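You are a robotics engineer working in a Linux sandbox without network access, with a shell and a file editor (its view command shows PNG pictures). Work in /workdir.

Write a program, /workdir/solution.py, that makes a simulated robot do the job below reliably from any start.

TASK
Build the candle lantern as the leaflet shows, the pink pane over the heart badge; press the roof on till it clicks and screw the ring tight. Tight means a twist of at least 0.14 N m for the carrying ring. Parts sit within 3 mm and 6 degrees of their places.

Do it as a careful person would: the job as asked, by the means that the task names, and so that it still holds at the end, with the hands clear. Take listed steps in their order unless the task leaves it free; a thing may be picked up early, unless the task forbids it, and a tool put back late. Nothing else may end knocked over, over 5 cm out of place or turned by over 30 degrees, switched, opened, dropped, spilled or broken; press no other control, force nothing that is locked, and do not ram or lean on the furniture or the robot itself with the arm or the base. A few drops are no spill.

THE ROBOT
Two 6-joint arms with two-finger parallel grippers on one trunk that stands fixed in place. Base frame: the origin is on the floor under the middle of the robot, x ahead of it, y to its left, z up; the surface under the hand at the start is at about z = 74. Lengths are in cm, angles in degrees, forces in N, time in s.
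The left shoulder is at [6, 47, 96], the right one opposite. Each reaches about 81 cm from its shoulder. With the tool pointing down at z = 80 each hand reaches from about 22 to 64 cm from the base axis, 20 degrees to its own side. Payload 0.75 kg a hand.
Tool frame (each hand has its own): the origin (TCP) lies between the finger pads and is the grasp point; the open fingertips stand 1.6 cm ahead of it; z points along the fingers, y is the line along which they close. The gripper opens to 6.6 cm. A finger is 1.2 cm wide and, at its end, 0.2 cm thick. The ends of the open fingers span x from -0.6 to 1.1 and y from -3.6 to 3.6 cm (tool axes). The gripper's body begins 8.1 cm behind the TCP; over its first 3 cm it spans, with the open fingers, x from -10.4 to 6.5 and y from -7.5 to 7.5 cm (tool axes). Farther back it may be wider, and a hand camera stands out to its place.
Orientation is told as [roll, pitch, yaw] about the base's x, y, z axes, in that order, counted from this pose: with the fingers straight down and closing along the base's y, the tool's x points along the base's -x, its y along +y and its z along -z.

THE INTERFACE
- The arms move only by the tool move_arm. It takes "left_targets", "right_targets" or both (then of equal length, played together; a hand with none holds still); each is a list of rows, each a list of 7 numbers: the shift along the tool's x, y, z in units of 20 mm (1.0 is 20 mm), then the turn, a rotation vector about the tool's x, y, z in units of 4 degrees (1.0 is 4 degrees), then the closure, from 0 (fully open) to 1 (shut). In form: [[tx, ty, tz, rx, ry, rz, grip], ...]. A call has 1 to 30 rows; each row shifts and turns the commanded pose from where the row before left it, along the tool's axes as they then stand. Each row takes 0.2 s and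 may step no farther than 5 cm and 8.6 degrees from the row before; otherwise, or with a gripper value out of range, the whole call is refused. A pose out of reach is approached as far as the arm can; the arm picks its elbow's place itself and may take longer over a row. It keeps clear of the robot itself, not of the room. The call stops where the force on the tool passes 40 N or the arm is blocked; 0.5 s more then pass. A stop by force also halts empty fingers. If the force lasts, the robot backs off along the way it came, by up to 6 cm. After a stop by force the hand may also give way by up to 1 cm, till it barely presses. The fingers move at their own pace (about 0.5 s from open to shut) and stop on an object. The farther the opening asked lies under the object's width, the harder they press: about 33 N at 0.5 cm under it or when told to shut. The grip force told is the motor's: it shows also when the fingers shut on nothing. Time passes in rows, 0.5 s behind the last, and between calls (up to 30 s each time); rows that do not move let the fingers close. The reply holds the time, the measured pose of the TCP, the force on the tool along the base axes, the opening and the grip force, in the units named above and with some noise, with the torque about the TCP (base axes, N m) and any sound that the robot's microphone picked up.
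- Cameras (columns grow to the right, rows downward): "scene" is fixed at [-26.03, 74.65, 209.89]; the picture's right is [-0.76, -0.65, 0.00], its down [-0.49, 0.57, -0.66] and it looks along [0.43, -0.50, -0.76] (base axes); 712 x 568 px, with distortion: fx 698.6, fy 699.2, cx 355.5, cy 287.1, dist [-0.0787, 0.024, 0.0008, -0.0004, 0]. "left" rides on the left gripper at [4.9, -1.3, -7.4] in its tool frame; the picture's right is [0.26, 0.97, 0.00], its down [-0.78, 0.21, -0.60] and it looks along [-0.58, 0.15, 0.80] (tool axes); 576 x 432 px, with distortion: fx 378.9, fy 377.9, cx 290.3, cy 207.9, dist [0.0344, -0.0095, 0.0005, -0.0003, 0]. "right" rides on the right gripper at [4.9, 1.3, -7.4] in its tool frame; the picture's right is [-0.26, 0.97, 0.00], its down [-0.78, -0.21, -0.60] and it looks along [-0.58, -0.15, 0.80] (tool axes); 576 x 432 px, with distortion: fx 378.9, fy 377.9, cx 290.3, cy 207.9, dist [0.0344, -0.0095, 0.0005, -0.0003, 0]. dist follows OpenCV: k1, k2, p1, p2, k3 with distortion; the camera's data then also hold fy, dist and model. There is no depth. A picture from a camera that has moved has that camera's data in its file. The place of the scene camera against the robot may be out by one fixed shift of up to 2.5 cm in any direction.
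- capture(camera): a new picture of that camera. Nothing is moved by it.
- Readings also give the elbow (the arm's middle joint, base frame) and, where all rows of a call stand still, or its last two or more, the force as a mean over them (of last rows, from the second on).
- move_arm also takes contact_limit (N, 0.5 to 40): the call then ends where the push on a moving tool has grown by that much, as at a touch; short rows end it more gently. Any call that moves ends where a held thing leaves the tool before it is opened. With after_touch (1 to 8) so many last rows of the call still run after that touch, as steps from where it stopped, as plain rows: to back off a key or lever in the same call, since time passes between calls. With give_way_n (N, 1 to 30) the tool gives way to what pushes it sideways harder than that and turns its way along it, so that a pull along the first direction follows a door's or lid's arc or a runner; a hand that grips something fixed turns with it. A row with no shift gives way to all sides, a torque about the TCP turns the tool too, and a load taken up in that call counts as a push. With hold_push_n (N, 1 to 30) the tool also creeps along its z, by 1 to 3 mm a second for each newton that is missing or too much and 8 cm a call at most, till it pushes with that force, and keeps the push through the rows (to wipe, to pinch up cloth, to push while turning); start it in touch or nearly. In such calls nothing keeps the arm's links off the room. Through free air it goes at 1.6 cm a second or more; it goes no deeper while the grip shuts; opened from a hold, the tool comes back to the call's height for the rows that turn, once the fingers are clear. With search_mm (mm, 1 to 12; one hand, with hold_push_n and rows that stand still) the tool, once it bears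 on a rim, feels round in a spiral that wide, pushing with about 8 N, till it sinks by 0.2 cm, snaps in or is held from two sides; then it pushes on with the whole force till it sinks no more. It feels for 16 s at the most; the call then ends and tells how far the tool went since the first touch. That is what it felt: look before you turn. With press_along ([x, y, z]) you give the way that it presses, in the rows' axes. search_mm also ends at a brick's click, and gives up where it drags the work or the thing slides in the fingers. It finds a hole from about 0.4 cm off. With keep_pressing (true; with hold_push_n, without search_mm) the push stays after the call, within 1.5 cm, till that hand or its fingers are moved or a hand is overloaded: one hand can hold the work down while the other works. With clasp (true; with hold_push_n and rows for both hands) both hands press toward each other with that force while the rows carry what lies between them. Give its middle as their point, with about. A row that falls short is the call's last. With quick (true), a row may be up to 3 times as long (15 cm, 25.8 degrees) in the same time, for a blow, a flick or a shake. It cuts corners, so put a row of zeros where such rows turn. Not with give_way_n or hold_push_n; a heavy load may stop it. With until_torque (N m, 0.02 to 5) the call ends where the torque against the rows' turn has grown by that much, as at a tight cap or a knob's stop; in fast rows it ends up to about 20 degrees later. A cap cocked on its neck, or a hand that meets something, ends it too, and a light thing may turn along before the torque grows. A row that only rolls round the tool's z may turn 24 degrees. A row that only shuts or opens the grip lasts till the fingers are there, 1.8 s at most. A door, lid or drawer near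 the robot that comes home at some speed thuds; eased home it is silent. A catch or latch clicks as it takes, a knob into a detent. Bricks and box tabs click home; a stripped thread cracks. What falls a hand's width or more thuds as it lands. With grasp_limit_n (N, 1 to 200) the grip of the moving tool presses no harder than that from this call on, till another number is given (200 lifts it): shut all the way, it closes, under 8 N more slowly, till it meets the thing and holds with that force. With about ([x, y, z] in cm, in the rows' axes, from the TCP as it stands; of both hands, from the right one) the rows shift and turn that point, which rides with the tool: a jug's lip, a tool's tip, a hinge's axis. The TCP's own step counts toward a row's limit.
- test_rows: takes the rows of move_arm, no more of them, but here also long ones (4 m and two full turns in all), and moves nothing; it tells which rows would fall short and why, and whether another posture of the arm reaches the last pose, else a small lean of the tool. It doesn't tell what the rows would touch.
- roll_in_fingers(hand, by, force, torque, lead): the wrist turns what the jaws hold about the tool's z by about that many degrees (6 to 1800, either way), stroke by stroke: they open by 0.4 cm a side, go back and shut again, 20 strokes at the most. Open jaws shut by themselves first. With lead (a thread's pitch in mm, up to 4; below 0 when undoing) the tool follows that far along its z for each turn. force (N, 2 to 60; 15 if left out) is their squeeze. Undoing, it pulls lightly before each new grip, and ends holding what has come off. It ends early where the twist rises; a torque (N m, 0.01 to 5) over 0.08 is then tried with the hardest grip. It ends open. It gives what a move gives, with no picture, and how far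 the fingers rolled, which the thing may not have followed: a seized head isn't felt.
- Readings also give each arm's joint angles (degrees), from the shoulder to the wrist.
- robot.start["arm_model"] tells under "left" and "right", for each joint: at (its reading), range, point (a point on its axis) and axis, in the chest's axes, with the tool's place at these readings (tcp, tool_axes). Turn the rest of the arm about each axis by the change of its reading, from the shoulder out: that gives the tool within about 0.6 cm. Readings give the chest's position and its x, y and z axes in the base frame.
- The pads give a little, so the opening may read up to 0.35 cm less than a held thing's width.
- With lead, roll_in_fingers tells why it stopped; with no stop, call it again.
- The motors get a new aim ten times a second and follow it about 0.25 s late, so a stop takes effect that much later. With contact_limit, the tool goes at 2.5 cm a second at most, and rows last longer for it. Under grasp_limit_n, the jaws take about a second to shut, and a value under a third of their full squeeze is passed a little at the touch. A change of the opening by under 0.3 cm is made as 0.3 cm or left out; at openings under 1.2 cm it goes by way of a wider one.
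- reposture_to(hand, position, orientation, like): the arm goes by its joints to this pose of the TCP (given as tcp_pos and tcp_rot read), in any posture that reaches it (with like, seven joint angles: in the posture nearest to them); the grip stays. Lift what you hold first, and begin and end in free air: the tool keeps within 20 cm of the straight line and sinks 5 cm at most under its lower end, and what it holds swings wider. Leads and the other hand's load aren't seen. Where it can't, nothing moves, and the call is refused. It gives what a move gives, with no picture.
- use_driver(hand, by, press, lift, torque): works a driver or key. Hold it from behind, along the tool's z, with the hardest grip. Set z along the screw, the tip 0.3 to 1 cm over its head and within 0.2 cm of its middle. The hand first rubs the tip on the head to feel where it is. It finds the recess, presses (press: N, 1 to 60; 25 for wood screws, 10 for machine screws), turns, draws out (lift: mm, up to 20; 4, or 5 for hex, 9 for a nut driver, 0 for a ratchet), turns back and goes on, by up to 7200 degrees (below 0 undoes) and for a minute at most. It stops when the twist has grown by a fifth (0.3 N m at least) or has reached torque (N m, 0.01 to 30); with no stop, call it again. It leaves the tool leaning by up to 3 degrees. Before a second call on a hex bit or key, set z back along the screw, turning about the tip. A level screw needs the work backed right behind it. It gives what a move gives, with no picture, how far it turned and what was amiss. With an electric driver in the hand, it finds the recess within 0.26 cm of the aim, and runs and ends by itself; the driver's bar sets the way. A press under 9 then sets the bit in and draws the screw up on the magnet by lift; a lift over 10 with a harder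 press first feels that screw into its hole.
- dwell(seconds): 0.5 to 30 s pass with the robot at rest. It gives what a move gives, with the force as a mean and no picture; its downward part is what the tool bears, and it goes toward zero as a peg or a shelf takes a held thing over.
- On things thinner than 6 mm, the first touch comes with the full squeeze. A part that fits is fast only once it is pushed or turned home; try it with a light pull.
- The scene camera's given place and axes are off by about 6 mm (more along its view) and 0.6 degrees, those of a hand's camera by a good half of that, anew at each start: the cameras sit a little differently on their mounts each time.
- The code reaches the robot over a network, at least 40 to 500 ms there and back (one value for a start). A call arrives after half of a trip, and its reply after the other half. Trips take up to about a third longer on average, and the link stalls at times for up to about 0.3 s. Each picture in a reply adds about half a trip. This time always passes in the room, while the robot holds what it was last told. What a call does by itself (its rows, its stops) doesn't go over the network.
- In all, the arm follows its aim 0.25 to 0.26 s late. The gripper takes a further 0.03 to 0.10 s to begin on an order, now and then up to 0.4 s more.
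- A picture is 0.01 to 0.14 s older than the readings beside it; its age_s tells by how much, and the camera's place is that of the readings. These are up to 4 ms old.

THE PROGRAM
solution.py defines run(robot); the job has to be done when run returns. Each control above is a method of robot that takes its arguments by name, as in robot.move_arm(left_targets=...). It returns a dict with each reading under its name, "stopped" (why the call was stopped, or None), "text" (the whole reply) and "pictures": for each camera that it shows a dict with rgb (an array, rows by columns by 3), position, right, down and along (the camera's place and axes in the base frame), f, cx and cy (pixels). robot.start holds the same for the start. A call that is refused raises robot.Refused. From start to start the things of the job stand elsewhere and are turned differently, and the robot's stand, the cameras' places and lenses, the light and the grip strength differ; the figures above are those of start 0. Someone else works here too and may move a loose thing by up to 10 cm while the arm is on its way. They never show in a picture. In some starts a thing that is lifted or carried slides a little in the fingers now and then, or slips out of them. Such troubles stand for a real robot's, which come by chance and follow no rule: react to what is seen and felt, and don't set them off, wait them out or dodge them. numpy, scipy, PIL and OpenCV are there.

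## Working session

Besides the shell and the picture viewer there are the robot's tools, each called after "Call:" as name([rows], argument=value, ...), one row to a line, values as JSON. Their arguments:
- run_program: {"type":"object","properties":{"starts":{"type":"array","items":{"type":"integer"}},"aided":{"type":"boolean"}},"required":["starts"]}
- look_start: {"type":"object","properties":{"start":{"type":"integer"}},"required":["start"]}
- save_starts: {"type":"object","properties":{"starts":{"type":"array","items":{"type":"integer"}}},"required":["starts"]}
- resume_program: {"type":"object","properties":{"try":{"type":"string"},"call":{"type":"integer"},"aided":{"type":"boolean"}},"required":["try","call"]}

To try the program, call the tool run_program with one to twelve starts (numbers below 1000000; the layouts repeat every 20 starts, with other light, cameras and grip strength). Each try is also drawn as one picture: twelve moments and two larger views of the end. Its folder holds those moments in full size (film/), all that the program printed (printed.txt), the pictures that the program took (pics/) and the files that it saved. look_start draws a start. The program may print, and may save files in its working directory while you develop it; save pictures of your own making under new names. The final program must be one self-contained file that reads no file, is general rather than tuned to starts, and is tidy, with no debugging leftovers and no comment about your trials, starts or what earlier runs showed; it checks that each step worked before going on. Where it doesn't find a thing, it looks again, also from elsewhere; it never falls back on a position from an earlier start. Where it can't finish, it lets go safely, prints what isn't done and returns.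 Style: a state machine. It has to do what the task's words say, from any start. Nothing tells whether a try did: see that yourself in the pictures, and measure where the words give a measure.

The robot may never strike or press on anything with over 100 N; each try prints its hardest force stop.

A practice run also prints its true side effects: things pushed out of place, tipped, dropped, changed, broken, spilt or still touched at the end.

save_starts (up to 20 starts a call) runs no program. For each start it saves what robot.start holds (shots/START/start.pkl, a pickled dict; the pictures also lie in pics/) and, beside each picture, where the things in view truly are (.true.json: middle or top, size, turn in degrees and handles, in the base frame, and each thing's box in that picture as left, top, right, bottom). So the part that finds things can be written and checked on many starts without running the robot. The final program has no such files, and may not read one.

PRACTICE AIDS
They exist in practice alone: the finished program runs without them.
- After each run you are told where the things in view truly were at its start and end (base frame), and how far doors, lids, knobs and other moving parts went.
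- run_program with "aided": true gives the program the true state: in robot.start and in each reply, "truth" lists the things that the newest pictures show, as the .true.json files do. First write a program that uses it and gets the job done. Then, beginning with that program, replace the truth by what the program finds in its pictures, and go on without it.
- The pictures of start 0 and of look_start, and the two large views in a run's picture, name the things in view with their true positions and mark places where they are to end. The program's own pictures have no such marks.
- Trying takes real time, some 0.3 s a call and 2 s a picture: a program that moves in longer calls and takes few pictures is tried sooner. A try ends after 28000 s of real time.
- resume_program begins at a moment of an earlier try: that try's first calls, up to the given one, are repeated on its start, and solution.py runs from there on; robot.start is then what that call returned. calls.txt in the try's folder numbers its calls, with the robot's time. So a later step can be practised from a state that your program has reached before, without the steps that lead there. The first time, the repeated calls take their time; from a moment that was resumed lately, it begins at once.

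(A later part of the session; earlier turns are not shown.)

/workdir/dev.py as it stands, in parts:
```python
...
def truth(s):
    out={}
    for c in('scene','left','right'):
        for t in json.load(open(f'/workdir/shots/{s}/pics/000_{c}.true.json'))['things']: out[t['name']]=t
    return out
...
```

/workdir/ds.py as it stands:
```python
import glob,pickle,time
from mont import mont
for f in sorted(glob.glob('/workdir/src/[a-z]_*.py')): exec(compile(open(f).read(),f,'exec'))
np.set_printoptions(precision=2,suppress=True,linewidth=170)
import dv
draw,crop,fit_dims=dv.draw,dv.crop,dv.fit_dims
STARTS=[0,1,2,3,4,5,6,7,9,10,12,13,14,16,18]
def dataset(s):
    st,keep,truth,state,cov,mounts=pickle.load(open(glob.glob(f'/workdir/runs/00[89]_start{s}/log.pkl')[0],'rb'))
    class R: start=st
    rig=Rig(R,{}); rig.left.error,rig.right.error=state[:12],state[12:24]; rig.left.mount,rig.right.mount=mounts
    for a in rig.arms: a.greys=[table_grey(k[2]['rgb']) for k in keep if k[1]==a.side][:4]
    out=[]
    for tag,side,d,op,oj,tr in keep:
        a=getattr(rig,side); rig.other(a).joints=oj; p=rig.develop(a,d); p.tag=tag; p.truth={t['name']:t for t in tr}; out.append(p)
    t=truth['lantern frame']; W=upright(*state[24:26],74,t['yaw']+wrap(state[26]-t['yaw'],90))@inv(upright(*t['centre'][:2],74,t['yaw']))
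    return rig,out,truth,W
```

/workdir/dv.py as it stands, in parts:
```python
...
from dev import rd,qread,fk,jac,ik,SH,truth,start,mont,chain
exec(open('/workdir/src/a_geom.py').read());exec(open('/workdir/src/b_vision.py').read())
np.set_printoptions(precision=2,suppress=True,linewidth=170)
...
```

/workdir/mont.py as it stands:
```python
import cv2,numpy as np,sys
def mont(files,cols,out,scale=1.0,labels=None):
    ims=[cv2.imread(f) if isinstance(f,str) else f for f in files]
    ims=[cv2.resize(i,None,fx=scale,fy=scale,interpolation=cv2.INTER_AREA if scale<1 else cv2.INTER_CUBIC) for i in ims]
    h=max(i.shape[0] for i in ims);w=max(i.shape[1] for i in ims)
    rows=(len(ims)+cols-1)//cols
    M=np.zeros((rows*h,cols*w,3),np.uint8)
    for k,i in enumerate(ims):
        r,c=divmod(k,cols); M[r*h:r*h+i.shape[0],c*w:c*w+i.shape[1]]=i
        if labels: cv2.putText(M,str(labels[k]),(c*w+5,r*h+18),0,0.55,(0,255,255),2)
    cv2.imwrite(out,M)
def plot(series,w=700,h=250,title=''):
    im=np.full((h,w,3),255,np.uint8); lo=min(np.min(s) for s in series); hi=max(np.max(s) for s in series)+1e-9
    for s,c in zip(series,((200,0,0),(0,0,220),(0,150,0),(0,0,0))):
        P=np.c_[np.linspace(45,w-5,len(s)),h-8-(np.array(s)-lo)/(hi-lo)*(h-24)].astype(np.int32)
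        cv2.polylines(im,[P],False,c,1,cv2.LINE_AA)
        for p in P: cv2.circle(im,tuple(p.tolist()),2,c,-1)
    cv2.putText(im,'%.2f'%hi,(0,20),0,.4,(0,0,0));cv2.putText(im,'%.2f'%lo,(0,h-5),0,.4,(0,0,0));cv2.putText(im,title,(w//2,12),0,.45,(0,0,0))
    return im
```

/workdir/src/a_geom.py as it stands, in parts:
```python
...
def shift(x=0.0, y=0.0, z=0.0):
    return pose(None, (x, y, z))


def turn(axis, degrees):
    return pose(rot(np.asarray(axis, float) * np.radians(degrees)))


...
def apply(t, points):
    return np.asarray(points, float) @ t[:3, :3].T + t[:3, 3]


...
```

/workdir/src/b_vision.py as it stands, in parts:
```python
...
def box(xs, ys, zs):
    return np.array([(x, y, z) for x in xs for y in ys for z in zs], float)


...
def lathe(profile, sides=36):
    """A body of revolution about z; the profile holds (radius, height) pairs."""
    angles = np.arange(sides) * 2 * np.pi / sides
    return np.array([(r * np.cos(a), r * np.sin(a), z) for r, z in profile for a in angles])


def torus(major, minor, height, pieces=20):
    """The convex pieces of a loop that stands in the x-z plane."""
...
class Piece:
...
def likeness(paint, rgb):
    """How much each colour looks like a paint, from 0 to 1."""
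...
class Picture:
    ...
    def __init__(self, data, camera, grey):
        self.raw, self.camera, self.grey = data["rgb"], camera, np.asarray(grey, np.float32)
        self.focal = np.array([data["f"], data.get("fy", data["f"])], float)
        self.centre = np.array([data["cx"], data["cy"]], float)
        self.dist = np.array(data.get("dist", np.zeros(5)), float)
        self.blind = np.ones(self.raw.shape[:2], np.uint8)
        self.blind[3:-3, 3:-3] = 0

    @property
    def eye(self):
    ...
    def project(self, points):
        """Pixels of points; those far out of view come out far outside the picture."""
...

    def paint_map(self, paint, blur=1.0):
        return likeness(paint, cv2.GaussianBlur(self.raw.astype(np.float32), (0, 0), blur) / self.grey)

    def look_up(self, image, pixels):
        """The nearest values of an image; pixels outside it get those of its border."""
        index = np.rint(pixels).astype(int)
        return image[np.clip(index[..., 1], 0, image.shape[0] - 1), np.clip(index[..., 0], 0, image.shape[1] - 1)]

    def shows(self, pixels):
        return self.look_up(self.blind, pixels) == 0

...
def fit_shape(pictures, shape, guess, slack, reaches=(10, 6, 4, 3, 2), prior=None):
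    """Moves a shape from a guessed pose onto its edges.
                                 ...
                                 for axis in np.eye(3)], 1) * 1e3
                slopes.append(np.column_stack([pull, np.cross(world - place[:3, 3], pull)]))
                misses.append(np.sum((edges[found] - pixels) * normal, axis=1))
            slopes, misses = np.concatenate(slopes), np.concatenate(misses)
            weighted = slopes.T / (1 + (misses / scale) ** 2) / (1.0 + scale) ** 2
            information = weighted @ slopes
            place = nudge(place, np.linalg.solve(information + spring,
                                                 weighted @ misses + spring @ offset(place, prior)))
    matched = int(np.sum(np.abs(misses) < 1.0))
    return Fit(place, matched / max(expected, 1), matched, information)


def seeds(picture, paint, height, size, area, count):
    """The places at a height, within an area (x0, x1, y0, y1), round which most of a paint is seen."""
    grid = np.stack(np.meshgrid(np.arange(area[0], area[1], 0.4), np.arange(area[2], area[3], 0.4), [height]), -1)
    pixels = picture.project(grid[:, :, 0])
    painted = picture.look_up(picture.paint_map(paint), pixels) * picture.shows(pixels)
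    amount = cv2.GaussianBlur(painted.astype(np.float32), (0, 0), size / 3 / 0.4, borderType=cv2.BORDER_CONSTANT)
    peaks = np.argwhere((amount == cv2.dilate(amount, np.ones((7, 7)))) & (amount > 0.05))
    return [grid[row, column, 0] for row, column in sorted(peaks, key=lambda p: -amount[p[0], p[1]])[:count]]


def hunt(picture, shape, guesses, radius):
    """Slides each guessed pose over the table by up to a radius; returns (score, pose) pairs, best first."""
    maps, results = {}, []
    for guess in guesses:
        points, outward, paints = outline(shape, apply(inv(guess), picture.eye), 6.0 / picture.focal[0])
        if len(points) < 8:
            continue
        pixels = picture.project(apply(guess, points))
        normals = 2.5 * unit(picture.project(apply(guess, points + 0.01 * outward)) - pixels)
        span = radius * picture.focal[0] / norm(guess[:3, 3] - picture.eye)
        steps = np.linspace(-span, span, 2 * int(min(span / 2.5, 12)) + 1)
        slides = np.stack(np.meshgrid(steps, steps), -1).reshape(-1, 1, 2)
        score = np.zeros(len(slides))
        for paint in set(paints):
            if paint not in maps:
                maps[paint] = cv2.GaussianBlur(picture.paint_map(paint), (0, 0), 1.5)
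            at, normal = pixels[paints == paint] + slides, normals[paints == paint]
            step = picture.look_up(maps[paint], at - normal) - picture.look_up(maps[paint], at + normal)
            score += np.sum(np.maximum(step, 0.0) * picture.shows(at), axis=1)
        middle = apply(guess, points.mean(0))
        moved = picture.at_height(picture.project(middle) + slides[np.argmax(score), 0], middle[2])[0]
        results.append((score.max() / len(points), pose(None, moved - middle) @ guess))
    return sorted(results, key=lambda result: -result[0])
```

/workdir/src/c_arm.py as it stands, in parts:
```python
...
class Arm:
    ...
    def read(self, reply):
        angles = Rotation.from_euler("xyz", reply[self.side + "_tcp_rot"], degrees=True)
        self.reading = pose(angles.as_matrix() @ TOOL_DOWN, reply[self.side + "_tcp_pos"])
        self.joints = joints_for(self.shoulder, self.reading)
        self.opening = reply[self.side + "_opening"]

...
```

View /workdir/v/a.png

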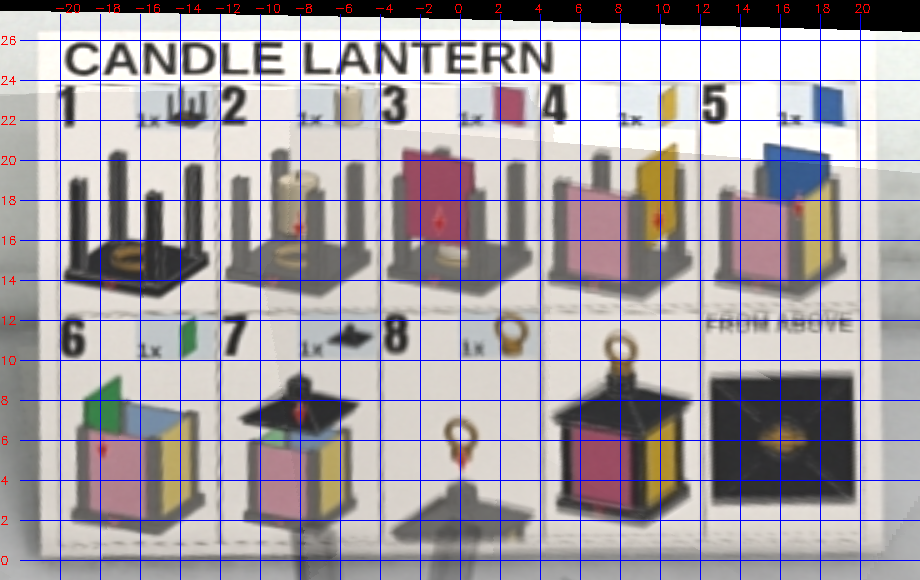

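```bash
cd /workdir; python - <<'EOF'
s=open('src/b_vision.py').read()
s=s.replace('''        self.blind[3:-3, 3:-3] = 0
''','''        self.blind[3:-3, 3:-3] = 0
        self.maps = {}
''')
s=s.replace('''    def paint_map(self, paint, blur=1.0):
        return likeness(paint, cv2.GaussianBlur(self.raw.astype(np.float32), (0, 0), blur) / self.grey)
''','''    def paint_map(self, paint):
        if paint not in self.maps:
            painted = likeness(paint, cv2.GaussianBlur(self.raw.astype(np.float32), (0, 0), 1.0) / self.grey)
            self.maps[paint] = cv2.GaussianBlur(painted.astype(np.float32), (0, 0), 1.5)
        return self.maps[paint]
''')
a=s.index("def seeds("); b=s.index("def hunt(")
s=s[:a]+'''def evidence(pictures, paint, points):
    """How much of a paint the pictures that show them have at some points, on average."""
    total, count = 0.0, 0.3
    for picture in pictures:
        pixels = picture.project(points)
        shown = picture.shows(pixels)
        total, count = total + picture.look_up(picture.paint_map(paint), pixels) * shown, count + shown
    return total / count


def seeds(pictures, paint, height, size, area, count):
    """The places at a height, within an area (x0, x1, y0, y1), round which most of a paint is seen."""
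    grid = np.stack(np.meshgrid(np.arange(area[0], area[1], 0.4), np.arange(area[2], area[3], 0.4), [height]), -1)
    painted = evidence(pictures, paint, grid[:, :, 0]).astype(np.float32)
    amount = cv2.GaussianBlur(painted, (0, 0), size / 3 / 0.4, borderType=cv2.BORDER_CONSTANT)
    peaks = np.argwhere((amount == cv2.dilate(amount, np.ones((7, 7)))) & (amount > 0.05))
    return [grid[row, column, 0] for row, column in sorted(peaks, key=lambda p: -amount[p[0], p[1]])[:count]]


'''+s[b:]
s=s.replace('''    maps, results = {}, []
''','''    results = []
''').replace('''            if paint not in maps:
                maps[paint] = cv2.GaussianBlur(picture.paint_map(paint), (0, 0), 1.5)
            at, normal = pixels[paints == paint] + slides, normals[paints == paint]
            step = picture.look_up(maps[paint], at - normal) - picture.look_up(maps[paint], at + normal)
''','''            at, normal, painted = pixels[paints == paint] + slides, normals[paints == paint], picture.paint_map(paint)
            step = picture.look_up(painted, at - normal) - picture.look_up(painted, at + normal)
''')
s=s.replace("matched = int(np.sum(np.abs(misses) < 1.0))","matched = int(np.sum(np.abs(misses) < reaches[-1] / 2))")
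open('src/b_vision.py','w').write(s)
EOF
cat > p1.py <<'EOF'
from ds import *
def roof(v):
    sk,zs,ev,ze,tp,zt,kr,zk,kc,zkc=v
    return [(box((-sk,sk),(-sk,sk),(0,zs)),'black'),(np.r_[box((-ev,ev),(-ev,ev),(zs,ze)),box((-tp,tp),(-tp,tp),(zt,))],'black'),(lathe([(kr,zt),(kr,zk),(kc,zkc)]),'black'),(lathe([(.25,zkc),(.25,6.3)],12),'pale')]
def ring(v):
    r,h,r2,h2,R,m,zc=v
    return [(lathe([(r-.05,0),(r,.05),(r,h),(r2,h2)]),'brass')]+[(c,'brass') for c in torus(R,m,zc)]
def candle(v):
    r,h,c=v
    return [(lathe([(r-c,0),(r,c),(r,h-c),(r-c,h)]),'cream')]
def pane(v,c):
    w,t,h,zh,wh,th=v
    return [(box((-w,w),(-t,t),(0,h)),c),(box((-wh,wh),(-th,th),(-.1,zh)),None)]
D={s:dataset(s) for s in STARTS}
def data(tag,shape,stances,slack,pick=None):
    out=[]
    for s,(rig,P,T,W) in D.items():
        for p in P:
            if p.tag!=tag or tag not in p.truth: continue
            t=p.truth[tag]; c=apply(W,t['centre'])
            G=[shift(*c)@g for g in stances(t)]
            f=max((fit_shape([p],shape,g,np.array(slack),(10,6,4,3,2)) for sc,g in hunt(p,shape,G,1.)[:3]),key=lambda f:f.matched,default=None)
            if f and f.support>.6: out.append([p,f.place])
    print(tag,len(out)); return out
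v=[4.8,.7,5.3,.85,1.3,3.3,1.2,5.0,.9,5.3]
d=data('lantern roof',[Piece(*x) for x in roof(v)],lambda t:[turn(Z,t['yaw'])@shift(z=-3.15)],[1,1,1,10,10,10.])
vr=fit_dims(roof,v,d,(3,3,2,2),[.2,.2,.001,.2,.05,.1,.3,.3,.3,.3]); dr=d
v=[1,1,.55,1.25,1.6,.3,2.8]
d=data('carrying ring',[Piece(*x) for x in ring(v)],lambda t:[turn(Z,a)@turn(X,t['tilt'])@shift(z=-2.35) for a in range(0,360,20)],[1,1,1,20,20,20.])
vg=fit_dims(ring,v,d,(3,3,2,2),[.1,.2,.2,.2,.001,.1,.2]); dg=d
v=[1.9,5.2,.1]
d=data('cream lantern candle',[Piece(*x) for x in candle(v)],lambda t:[turn(Z,a)@turn(X,t['tilt'])@shift(z=-2.9) for a in range(0,180,15)],[1,1,1,5,5,5.])
vc=fit_dims(candle,v,d,(3,3,2,2),[.001,.3,.1]); dc=d
ims=[]
for fn,v,d,z,sc in((roof,vr,dr,3,1.5),(ring,vg,dg,2.3,3),(candle,vc,dc,2.6,2.2)):
    for p,T in d[1::6][:4]: ims.append(crop(draw(p,[([Piece(*x) for x in fn(v)],T)],sc),p,apply(T,(0,0,z)),sc,170))
mont(ims,4,'v/a.png')
EOF
time python p1.py
```

```text
lantern roof 28
3 [4.8, 0.74, 5.3, 0.925, 1.3, 3.3, 1.405, 4.957, 1.012, 5.405] sup 0.88
3 [4.8, 0.755, 5.3, 0.947, 1.3, 3.3, 1.491, 5.037, 1.067, 5.517] sup 0.89
2 [4.8, 0.753, 5.3, 0.955, 1.3, 3.3, 1.485, 5.102, 1.111, 5.506] sup 0.87
2 [4.8, 0.745, 5.3, 0.956, 1.3, 3.3, 1.493, 5.109, 1.124, 5.505] sup 0.87
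carrying ring 23
3 [1.021, 1.033, 0.599, 1.335, 1.6, 0.296, 2.851] sup 0.77
3 [1.034, 1.047, 0.644, 1.343, 1.6, 0.293, 2.884] sup 0.79
2 [1.041, 1.065, 0.655, 1.362, 1.6, 0.294, 2.908] sup 0.73
2 [1.046, 1.083, 0.671, 1.381, 1.6, 0.295, 2.933] sup 0.74
cream lantern candle 29
3 [1.9, 5.449, 0.149] sup 0.85
3 [1.9, 5.636, 0.166] sup 0.88
2 [1.9, 5.724, 0.153] sup 0.87
2 [1.9, 5.738, 0.135] sup 0.91
real	0m17.228s
user	0m16.390s
sys	0m1.011s
```

```bash
cd /workdir && ls && cat src/a_geom.py src/b_vision.py
```

```text
build.py
cal.pkl
dev.py
ds.py
dv.py
mont.py
old
p1.py
pics
probe3.py
runs
shots
solution.py
src
start0
t1.txt
t11.py
t12.py
v
import functools

import cv2
import numpy as np
from scipy.spatial import ConvexHull
from scipy.spatial.transform import Rotation

# ----------------------------------------------------------------------------------------------
# Poses (4 x 4 matrices; centimetres, and degrees at the interfaces)
# ----------------------------------------------------------------------------------------------
X, Y, Z = np.eye(3)
TOOL_DOWN = np.diag([-1.0, 1.0, -1.0])


def unit(v):
    v = np.asarray(v, float)
    return v / np.maximum(np.linalg.norm(v, axis=-1, keepdims=True), 1e-12)


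def norm(v):
    return float(np.linalg.norm(v))


def wrap(angle, period=360.0):
    return (angle + period / 2) % period - period / 2


def rot(vector):
    """Rotation matrix of a rotation vector in radians."""
    return cv2.Rodrigues(np.asarray(vector, float))[0]


def rotvec(matrix):
    return Rotation.from_matrix(matrix[:3, :3]).as_rotvec()


def pose(rotation=None, position=(0.0, 0.0, 0.0)):
    out = np.eye(4)
    if rotation is not None:
        out[:3, :3] = rotation
    out[:3, 3] = position
    return out


def shift(x=0.0, y=0.0, z=0.0):
    return pose(None, (x, y, z))


def turn(axis, degrees):
    return pose(rot(np.asarray(axis, float) * np.radians(degrees)))


def inv(t):
    return pose(t[:3, :3].T, -t[:3, :3].T @ t[:3, 3])


def apply(t, points):
    return np.asarray(points, float) @ t[:3, :3].T + t[:3, 3]


def upright(x, y, z, yaw=0.0):
    return shift(x, y, z) @ turn(Z, yaw)


def yaw_of(t):
    return float(np.degrees(np.arctan2(t[1, 0] - t[0, 1], t[0, 0] + t[1, 1])))


def angle_between(a, b):
    return float(np.degrees(np.arccos(np.clip(unit(a) @ unit(b), -1.0, 1.0))))


def tilt_of(t):
    return angle_between(t[:3, 2], Z)


def swing(a, b):
    """The smallest rotation that takes direction a to direction b."""
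    return rot(unit(np.cross(a, b)) * np.radians(angle_between(a, b)))


def frame_from(z, y, position=(0.0, 0.0, 0.0)):
    z = unit(z)
    x = unit(np.cross(y, z))
    return pose(np.column_stack([x, np.cross(z, x), z]), position)


def gap(a, b):
    """Distance and angle between two poses."""
    return norm(a[:3, 3] - b[:3, 3]), float(np.degrees(norm(rotvec(inv(a) @ b))))


def blend(a, b, share):
    return pose(a[:3, :3] @ rot(share * rotvec(inv(a) @ b)), a[:3, 3] + share * (b[:3, 3] - a[:3, 3]))


def nudge(t, step):
    """Pose t moved by a small shift and turn, both in the parent's axes, about its own origin."""
    return pose(rot(step[3:6]) @ t[:3, :3], t[:3, 3] + step[:3])


def offset(a, b):
    """The nudge that takes pose a to pose b."""
    return np.concatenate([b[:3, 3] - a[:3, 3], rotvec(b[:3, :3] @ a[:3, :3].T)])

# ----------------------------------------------------------------------------------------------
# Shapes: unions of convex pieces, each with a paint
# ----------------------------------------------------------------------------------------------
def box(xs, ys, zs):
    return np.array([(x, y, z) for x in xs for y in ys for z in zs], float)


def rounded_box(half_x, half_y, radius, levels):
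    """A slab with round corners; levels are (inset, height) pairs."""
    arc = np.radians([0.0, 30.0, 60.0, 90.0])
    return np.array([(sx * (half_x - radius + (radius - inset) * np.cos(a)),
                      sy * (half_y - radius + (radius - inset) * np.sin(a)), z)
                     for inset, z in levels for sx in (1, -1) for sy in (1, -1) for a in arc])


def lathe(profile, sides=36):
    """A body of revolution about z; the profile holds (radius, height) pairs."""
    angles = np.arange(sides) * 2 * np.pi / sides
    return np.array([(r * np.cos(a), r * np.sin(a), z) for r, z in profile for a in angles])


def torus(major, minor, height, pieces=20):
    """The convex pieces of a loop that stands in the x-z plane."""
    tube = np.arange(12) * np.pi / 6
    cuts = [[((major + minor * np.cos(t)) * np.cos(a), minor * np.sin(t),
              height + (major + minor * np.cos(t)) * np.sin(a)) for t in tube]
            for a in np.arange(pieces + 1) * 2 * np.pi / pieces]
    return [np.array(a + b) for a, b in zip(cuts, cuts[1:])]


class Piece:
    def __init__(self, corners, paint):
        self.corners, self.paint = np.asarray(corners, float), paint
        self.planes = np.unique(ConvexHull(self.corners).equations.round(4) + 0.0, axis=0)
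        self.middle = self.corners.mean(0)
        self.radius = np.linalg.norm(self.corners - self.middle, axis=1).max()

    def moved(self, t, paint):
        return Piece(apply(t, self.corners), paint)

    def entry(self, eye, rays):
        """How far along each unit ray from the eye the piece begins; infinite where it is missed."""
        out = np.full(len(rays), np.inf)
        to_middle = self.middle - eye
        near = (rays @ to_middle) ** 2 > to_middle @ to_middle - self.radius ** 2
        if near.any():
            slope = rays[near] @ self.planes[:, :3].T
            slope[slope == 0] = 1e-12
            cross = -(self.planes[:, :3] @ eye + self.planes[:, 3]) / slope
            enter = np.where(slope < 0, cross, 0.0).max(1)
            leave = np.where(slope > 0, cross, np.inf).min(1)
            out[near] = np.where(enter < leave, enter, np.inf)
        return out

    def distance(self, points):
        """A lower bound of the points' distance from the piece; negative inside it."""
        return (points @ self.planes[:, :3].T + self.planes[:, 3]).max(-1)


def outline(shape, eye, spacing):
    """Points on the visible outline of a shape, their outward directions and their paints.

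    The eye is given in the shape's axes and the spacing is an angle. Pieces without a paint only hide others.
    """
    points, outward, paints = [], [], []
    for piece in shape:
        if piece.paint is None:
            continue
        view = frame_from(piece.middle - eye, (0.31, 0.83, 0.47), eye)
        seen = apply(inv(view), piece.corners)
        if seen[:, 2].min() < 0.1:
            continue
        flat = seen[:, :2] / seen[:, 2:]
        order = cv2.convexHull((1e4 * flat).astype(np.float32), returnPoints=False).ravel()
        after = np.roll(order, -1)
        reach = np.concatenate([[0.0], np.cumsum(np.linalg.norm(flat[after] - flat[order], axis=1))])
        at = np.arange(spacing / 2, reach[-1], spacing)
        edge = np.searchsorted(reach, at, side="right") - 1
        start, end = piece.corners[order[edge]], piece.corners[after[edge]]
        share = (at - reach[edge]) / (reach[edge + 1] - reach[edge])
        normal = unit(np.cross(end - start, start - eye))
        points.append(start + share[:, None] * (end - start))
        outward.append(normal * np.sign(np.sum(normal * (start - piece.middle), axis=1))[:, None])
        paints += [piece.paint] * len(at)
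    if not paints:
        return np.zeros((0, 3)), np.zeros((0, 3)), np.array([], str)
    points, outward, paints = np.concatenate(points), np.concatenate(outward), np.array(paints)
    depth = np.linalg.norm(points - eye, axis=1)
    keep = np.ones(len(points), bool)
    for aside in (0.001, 0.008):
        rays = unit(unit(points - eye) + aside * outward)
        for piece in shape:
            entry = piece.entry(eye, rays)
            keep &= ~((entry < depth + 0.1) | (np.isfinite(entry) & (paints == piece.paint)))
    return points[keep], outward[keep], paints[keep]


# ----------------------------------------------------------------------------------------------
# Pictures and colours (colours are relative to the grey of the table)
# ----------------------------------------------------------------------------------------------
def ramp(value, zero, one):
    return np.clip((value - zero) / (one - zero), 0.0, 1.0)


def likeness(paint, rgb):
    """How much each colour looks like a paint, from 0 to 1."""
    r, g, b = rgb[..., 0], rgb[..., 1], rgb[..., 2]
    top = np.maximum(np.maximum(r, g), b) + 0.03
    spread = (top - 0.03 - np.minimum(np.minimum(r, g), b)) / top
    if paint == "black":
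        return ramp(top, 0.72, 0.5) * ramp(spread * top, 0.14, 0.07)
    if paint == "brass":
        return ramp((g - b) / top, 0.27, 0.42) * ramp((r - g) / top, -0.02, 0.05) * ramp(top, 0.14, 0.24)
    if paint == "yellow":
        return ramp((g - b) / top, 0.3, 0.45) * ramp((r - g) / top, 0.32, 0.24) * ramp((r - g) / top, -0.25, -0.1)
    if paint == "pink":
        return ramp((r - g) / top, 0.2, 0.35) * ramp((b - g) / top, -0.02, 0.08) * ramp(top, 0.2, 0.3)
    if paint == "green":
        return ramp((g - np.maximum(r, b)) / top, 0.08, 0.22) * ramp(top, 0.18, 0.28)
    if paint == "blue":
        return ramp((b - r) / top, 0.25, 0.45) * ramp((b - g) / top, 0.05, 0.2) * ramp(top, 0.2, 0.3)
    if paint == "red":
        return ramp((r - g) / top, 0.35, 0.5) * ramp((b - g) / top, -0.08, 0.0) * ramp(top, 0.25, 0.4)
    if paint == "wood":
        return ramp((r - g) / top, 0.1, 0.2) * ramp((g - b) / top, 0.03, 0.09) * ramp((g - b) / top, 0.42, 0.32)
    if paint == "cream":
        return (ramp((g - b) / top, 0.04, 0.085) * ramp((g - b) / top, 0.32, 0.24)
                * ramp(np.abs(r - g - 0.03 * top) / top, 0.12, 0.07) * ramp(top, 0.35, 0.5))
    return ramp(spread, 0.13, 0.07) * ramp(top, 0.52, 0.68)


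def table_grey(rgb):
    """The commonest pale colour of a picture."""
    pixels = cv2.blur(rgb, (5, 5))[::5, ::5].reshape(-1, 3) + 1.0
    tint = np.log(pixels[:, [0, 2]] / pixels[:, [1]])
    pale = (pixels.mean(1) > 90) & (np.abs(tint).max(1) < 0.25)
    if pale.sum() < 50:
        return np.full(3, 160.0)
    chosen, centre = pale, np.median(tint[pale], axis=0)
    for _ in range(5):
        away = np.abs(tint - centre).max(1)
        chosen = pale & (away <= max(0.03, np.percentile(away[pale], 10)))
        centre = tint[chosen].mean(0)
    return np.median(pixels[chosen], axis=0)


class Picture:
    """A camera picture with its lens, the camera's pose and a mask of what the hand hides."""

    def __init__(self, data, camera, grey):
        self.raw, self.camera, self.grey = data["rgb"], camera, np.asarray(grey, np.float32)
        self.focal = np.array([data["f"], data.get("fy", data["f"])], float)
        self.centre = np.array([data["cx"], data["cy"]], float)
        self.dist = np.array(data.get("dist", np.zeros(5)), float)
        self.blind = np.ones(self.raw.shape[:2], np.uint8)
        self.blind[3:-3, 3:-3] = 0
        self.maps = {}

    @property
    def eye(self):
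        return self.camera[:3, 3]

    def project(self, points):
        """Pixels of points; those far out of view come out far outside the picture."""
        seen = apply(inv(self.camera), points)
        depth = np.maximum(seen[..., 2], 1e-3)
        x, y = seen[..., 0] / depth, seen[..., 1] / depth
        k1, k2, p1, p2, k3 = self.dist
        r2 = np.minimum(x * x + y * y, 1.5)
        gain = 1 + r2 * (k1 + r2 * (k2 + r2 * k3))
        bent = np.stack([x * gain + 2 * p1 * x * y + p2 * (r2 + 2 * x * x),
                         y * gain + 2 * p2 * x * y + p1 * (r2 + 2 * y * y)], -1)
        bent[seen[..., 2] < 1e-3] = 50.0
        return np.clip(bent, -50.0, 50.0) * self.focal + self.centre

    def rays(self, pixels):
        lens = np.array([[self.focal[0], 0, self.centre[0]], [0, self.focal[1], self.centre[1]], [0, 0, 1]])
        flat = cv2.undistortPoints(np.array(pixels, float).reshape(-1, 1, 2), lens, self.dist).reshape(-1, 2)
        return unit(np.column_stack([flat, np.ones(len(flat))])) @ self.camera[:3, :3].T

    def at_height(self, pixels, z):
        rays = self.rays(pixels)
        return self.eye + rays * ((z - self.eye[2]) / np.minimum(rays[:, 2], -1e-3))[:, None]

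    def colours(self, pixels):
        """Interpolated colours at a two-dimensional array of pixels."""
        pixels = pixels.astype(np.float32)
        return cv2.remap(self.raw.astype(np.float32), pixels[..., 0], pixels[..., 1], cv2.INTER_LINEAR,
                         borderMode=cv2.BORDER_REPLICATE) / self.grey

    def paint_map(self, paint):
        if paint not in self.maps:
            painted = likeness(paint, cv2.GaussianBlur(self.raw.astype(np.float32), (0, 0), 1.0) / self.grey)
            self.maps[paint] = cv2.GaussianBlur(painted.astype(np.float32), (0, 0), 1.5)
        return self.maps[paint]

    def look_up(self, image, pixels):
        """The nearest values of an image; pixels outside it get those of its border."""
        index = np.rint(pixels).astype(int)
        return image[np.clip(index[..., 1], 0, image.shape[0] - 1), np.clip(index[..., 0], 0, image.shape[1] - 1)]

    def shows(self, pixels):
        return self.look_up(self.blind, pixels) == 0

    def cover(self, shape, place):
        """The mask of a shape at a place."""
        mask = np.zeros(self.blind.shape, np.uint8)
        for piece in shape:
            corners = apply(place, piece.corners)
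            if len(corners) <= 24:
                shares = np.linspace(0.0, 0.5, 7)[:, None, None, None]
                corners = (corners[:, None] * shares + corners[None] * (1 - shares)).reshape(-1, 3)
            seen = apply(inv(self.camera), corners)
            corners = corners[np.hypot(seen[:, 0], seen[:, 1]) < 2.5 * seen[:, 2]]
            if len(corners) > 2:
                cv2.fillConvexPoly(mask, cv2.convexHull(np.rint(self.project(corners)).astype(np.int32)), 1)
        return mask

    def hide(self, shape, place, margin):
        disc = cv2.getStructuringElement(cv2.MORPH_ELLIPSE, (2 * margin + 1, 2 * margin + 1))
        self.blind |= cv2.dilate(self.cover(shape, place), disc)


# ----------------------------------------------------------------------------------------------
# Fitting a shape's outline to the edges in pictures
# ----------------------------------------------------------------------------------------------
def match_edges(picture, shape, place, reach):
    """For each outline point in view: the point, the edge's normal, the edge's pixel, and if one was found."""
    eye = apply(inv(place), picture.eye)
    points, outward, paints = outline(shape, eye, (4.0 if reach > 5 else 2.5) / picture.focal[0])
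    pixels = picture.project(apply(place, points))
    normals = unit(picture.project(apply(place, points + 0.01 * outward)) - pixels)
    keep = picture.shows(pixels) & picture.shows(pixels + 3 * normals)
    points, paints, pixels, normals = points[keep], paints[keep], pixels[keep], normals[keep]
    if not len(points):
        return points, normals, pixels, np.zeros(0, bool)
    steps = np.arange(-reach - 5.0, reach + 5.25, 0.5)
    lines = pixels[:, None] + normals[:, None] * steps[:, None]
    along = normals[:, None, ::-1] * (1.0, -1.0)
    colours = sum(picture.colours(lines + side * along) for side in (-1.0, 0.0, 1.0)) / 3
    inside = np.zeros(colours.shape[:2])
    for paint in set(paints):
        inside[paints == paint] = likeness(paint, colours[paints == paint])
    total = np.cumsum(inside, axis=1)
    index = np.arange(10, len(steps) - 10)
    score = (total[:, index - 1] - total[:, index - 6] - total[:, index + 5] + total[:, index]) / 5
    score *= picture.shows(lines[:, index])
    best = np.argmax(score * np.exp(-0.5 * (steps[index] / (1.5 * reach)) ** 2), axis=1)
    rows = np.arange(len(points))
    found = score[rows, best] > 0.3
    best = index[best]
    contrast = unit(colours[rows, best + 5] - colours[rows, best - 5])
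    level = np.einsum("nkc,nc->nk", colours, contrast)
    near = best[:, None] + np.arange(-5, 6)
    slope = sum(level[rows[:, None], near + k] - level[rows[:, None], near - k] for k in (1, 2))
    peak = 1 + np.argmax(slope[:, 1:-1], axis=1)
    before, top, after = (slope[rows, peak + k] for k in (-1, 0, 1))
    fine = np.clip(0.5 * (after - before) / np.maximum(2 * top - before - after, 1e-6), -1.0, 1.0)
    return points, normals, pixels + normals * (steps[near[rows, peak]] + 0.5 * fine)[:, None], found


class Fit:
    """A pose, how well the outline there is backed by edges, and the information that they give about it."""

    def __init__(self, place, support, matched, information):
        self.place, self.support, self.matched, self.information = place, support, matched, information


def fit_shape(pictures, shape, guess, slack, reaches=(10, 6, 4, 3, 2), prior=None):
    """Moves a shape from a guessed pose onto its edges.

    The slack gives how far the pose may stray from the prior (by default the guess) in the shape's own axes:
    three shifts and three turns.
    """
    place, prior = guess, guess if prior is None else prior
    axes = np.kron(np.eye(2), prior[:3, :3])
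    spring = axes @ np.diag(1.0 / np.concatenate([slack[:3], np.radians(slack[3:])]) ** 2) @ axes.T
    information, misses, expected = np.zeros((6, 6)), np.zeros(0), 0
    for reach in reaches:
        matches = [(picture, *match_edges(picture, shape, place, reach)) for picture in pictures]
        expected = sum(len(found) for *_, found in matches)
        for scale in (reach / 2, reach / 4, reach / 5):
            slopes, misses = [], []
            for picture, points, normals, edges, found in matches:
                world, normal = apply(place, points[found]), normals[found]
                pixels = picture.project(world)
                pull = np.stack([np.sum((picture.project(world + 1e-3 * axis) - pixels) * normal, axis=1)
                                 for axis in np.eye(3)], 1) * 1e3
                slopes.append(np.column_stack([pull, np.cross(world - place[:3, 3], pull)]))
                misses.append(np.sum((edges[found] - pixels) * normal, axis=1))
            slopes, misses = np.concatenate(slopes), np.concatenate(misses)
            weighted = slopes.T / (1 + (misses / scale) ** 2) / (1.0 + scale) ** 2
            information = weighted @ slopes
            place = nudge(place, np.linalg.solve(information + spring,
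                                                 weighted @ misses + spring @ offset(place, prior)))
    matched = int(np.sum(np.abs(misses) < reaches[-1] / 2))
    return Fit(place, matched / max(expected, 1), matched, information)


def evidence(pictures, paint, points):
    """How much of a paint the pictures that show them have at some points, on average."""
    total, count = 0.0, 0.3
    for picture in pictures:
        pixels = picture.project(points)
        shown = picture.shows(pixels)
        total, count = total + picture.look_up(picture.paint_map(paint), pixels) * shown, count + shown
    return total / count


def seeds(pictures, paint, height, size, area, count):
    """The places at a height, within an area (x0, x1, y0, y1), round which most of a paint is seen."""
    grid = np.stack(np.meshgrid(np.arange(area[0], area[1], 0.4), np.arange(area[2], area[3], 0.4), [height]), -1)
    painted = evidence(pictures, paint, grid[:, :, 0]).astype(np.float32)
    amount = cv2.GaussianBlur(painted, (0, 0), size / 3 / 0.4, borderType=cv2.BORDER_CONSTANT)
    peaks = np.argwhere((amount == cv2.dilate(amount, np.ones((7, 7)))) & (amount > 0.05))
    return [grid[row, column, 0] for row, column in sorted(peaks, key=lambda p: -amount[p[0], p[1]])[:count]]


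def hunt(picture, shape, guesses, radius):
    """Slides each guessed pose over the table by up to a radius; returns (score, pose) pairs, best first."""
    results = []
    for guess in guesses:
        points, outward, paints = outline(shape, apply(inv(guess), picture.eye), 6.0 / picture.focal[0])
        if len(points) < 8:
            continue
        pixels = picture.project(apply(guess, points))
        normals = 2.5 * unit(picture.project(apply(guess, points + 0.01 * outward)) - pixels)
        span = radius * picture.focal[0] / norm(guess[:3, 3] - picture.eye)
        steps = np.linspace(-span, span, 2 * int(min(span / 2.5, 12)) + 1)
        slides = np.stack(np.meshgrid(steps, steps), -1).reshape(-1, 1, 2)
        score = np.zeros(len(slides))
        for paint in set(paints):
            at, normal, painted = pixels[paints == paint] + slides, normals[paints == paint], picture.paint_map(paint)
            step = picture.look_up(painted, at - normal) - picture.look_up(painted, at + normal)
            score += np.sum(np.maximum(step, 0.0) * picture.shows(at), axis=1)
        middle = apply(guess, points.mean(0))
        moved = picture.at_height(picture.project(middle) + slides[np.argmax(score), 0], middle[2])[0]
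        results.append((score.max() / len(points), pose(None, moved - middle) @ guess))
    return sorted(results, key=lambda result: -result[0])
```

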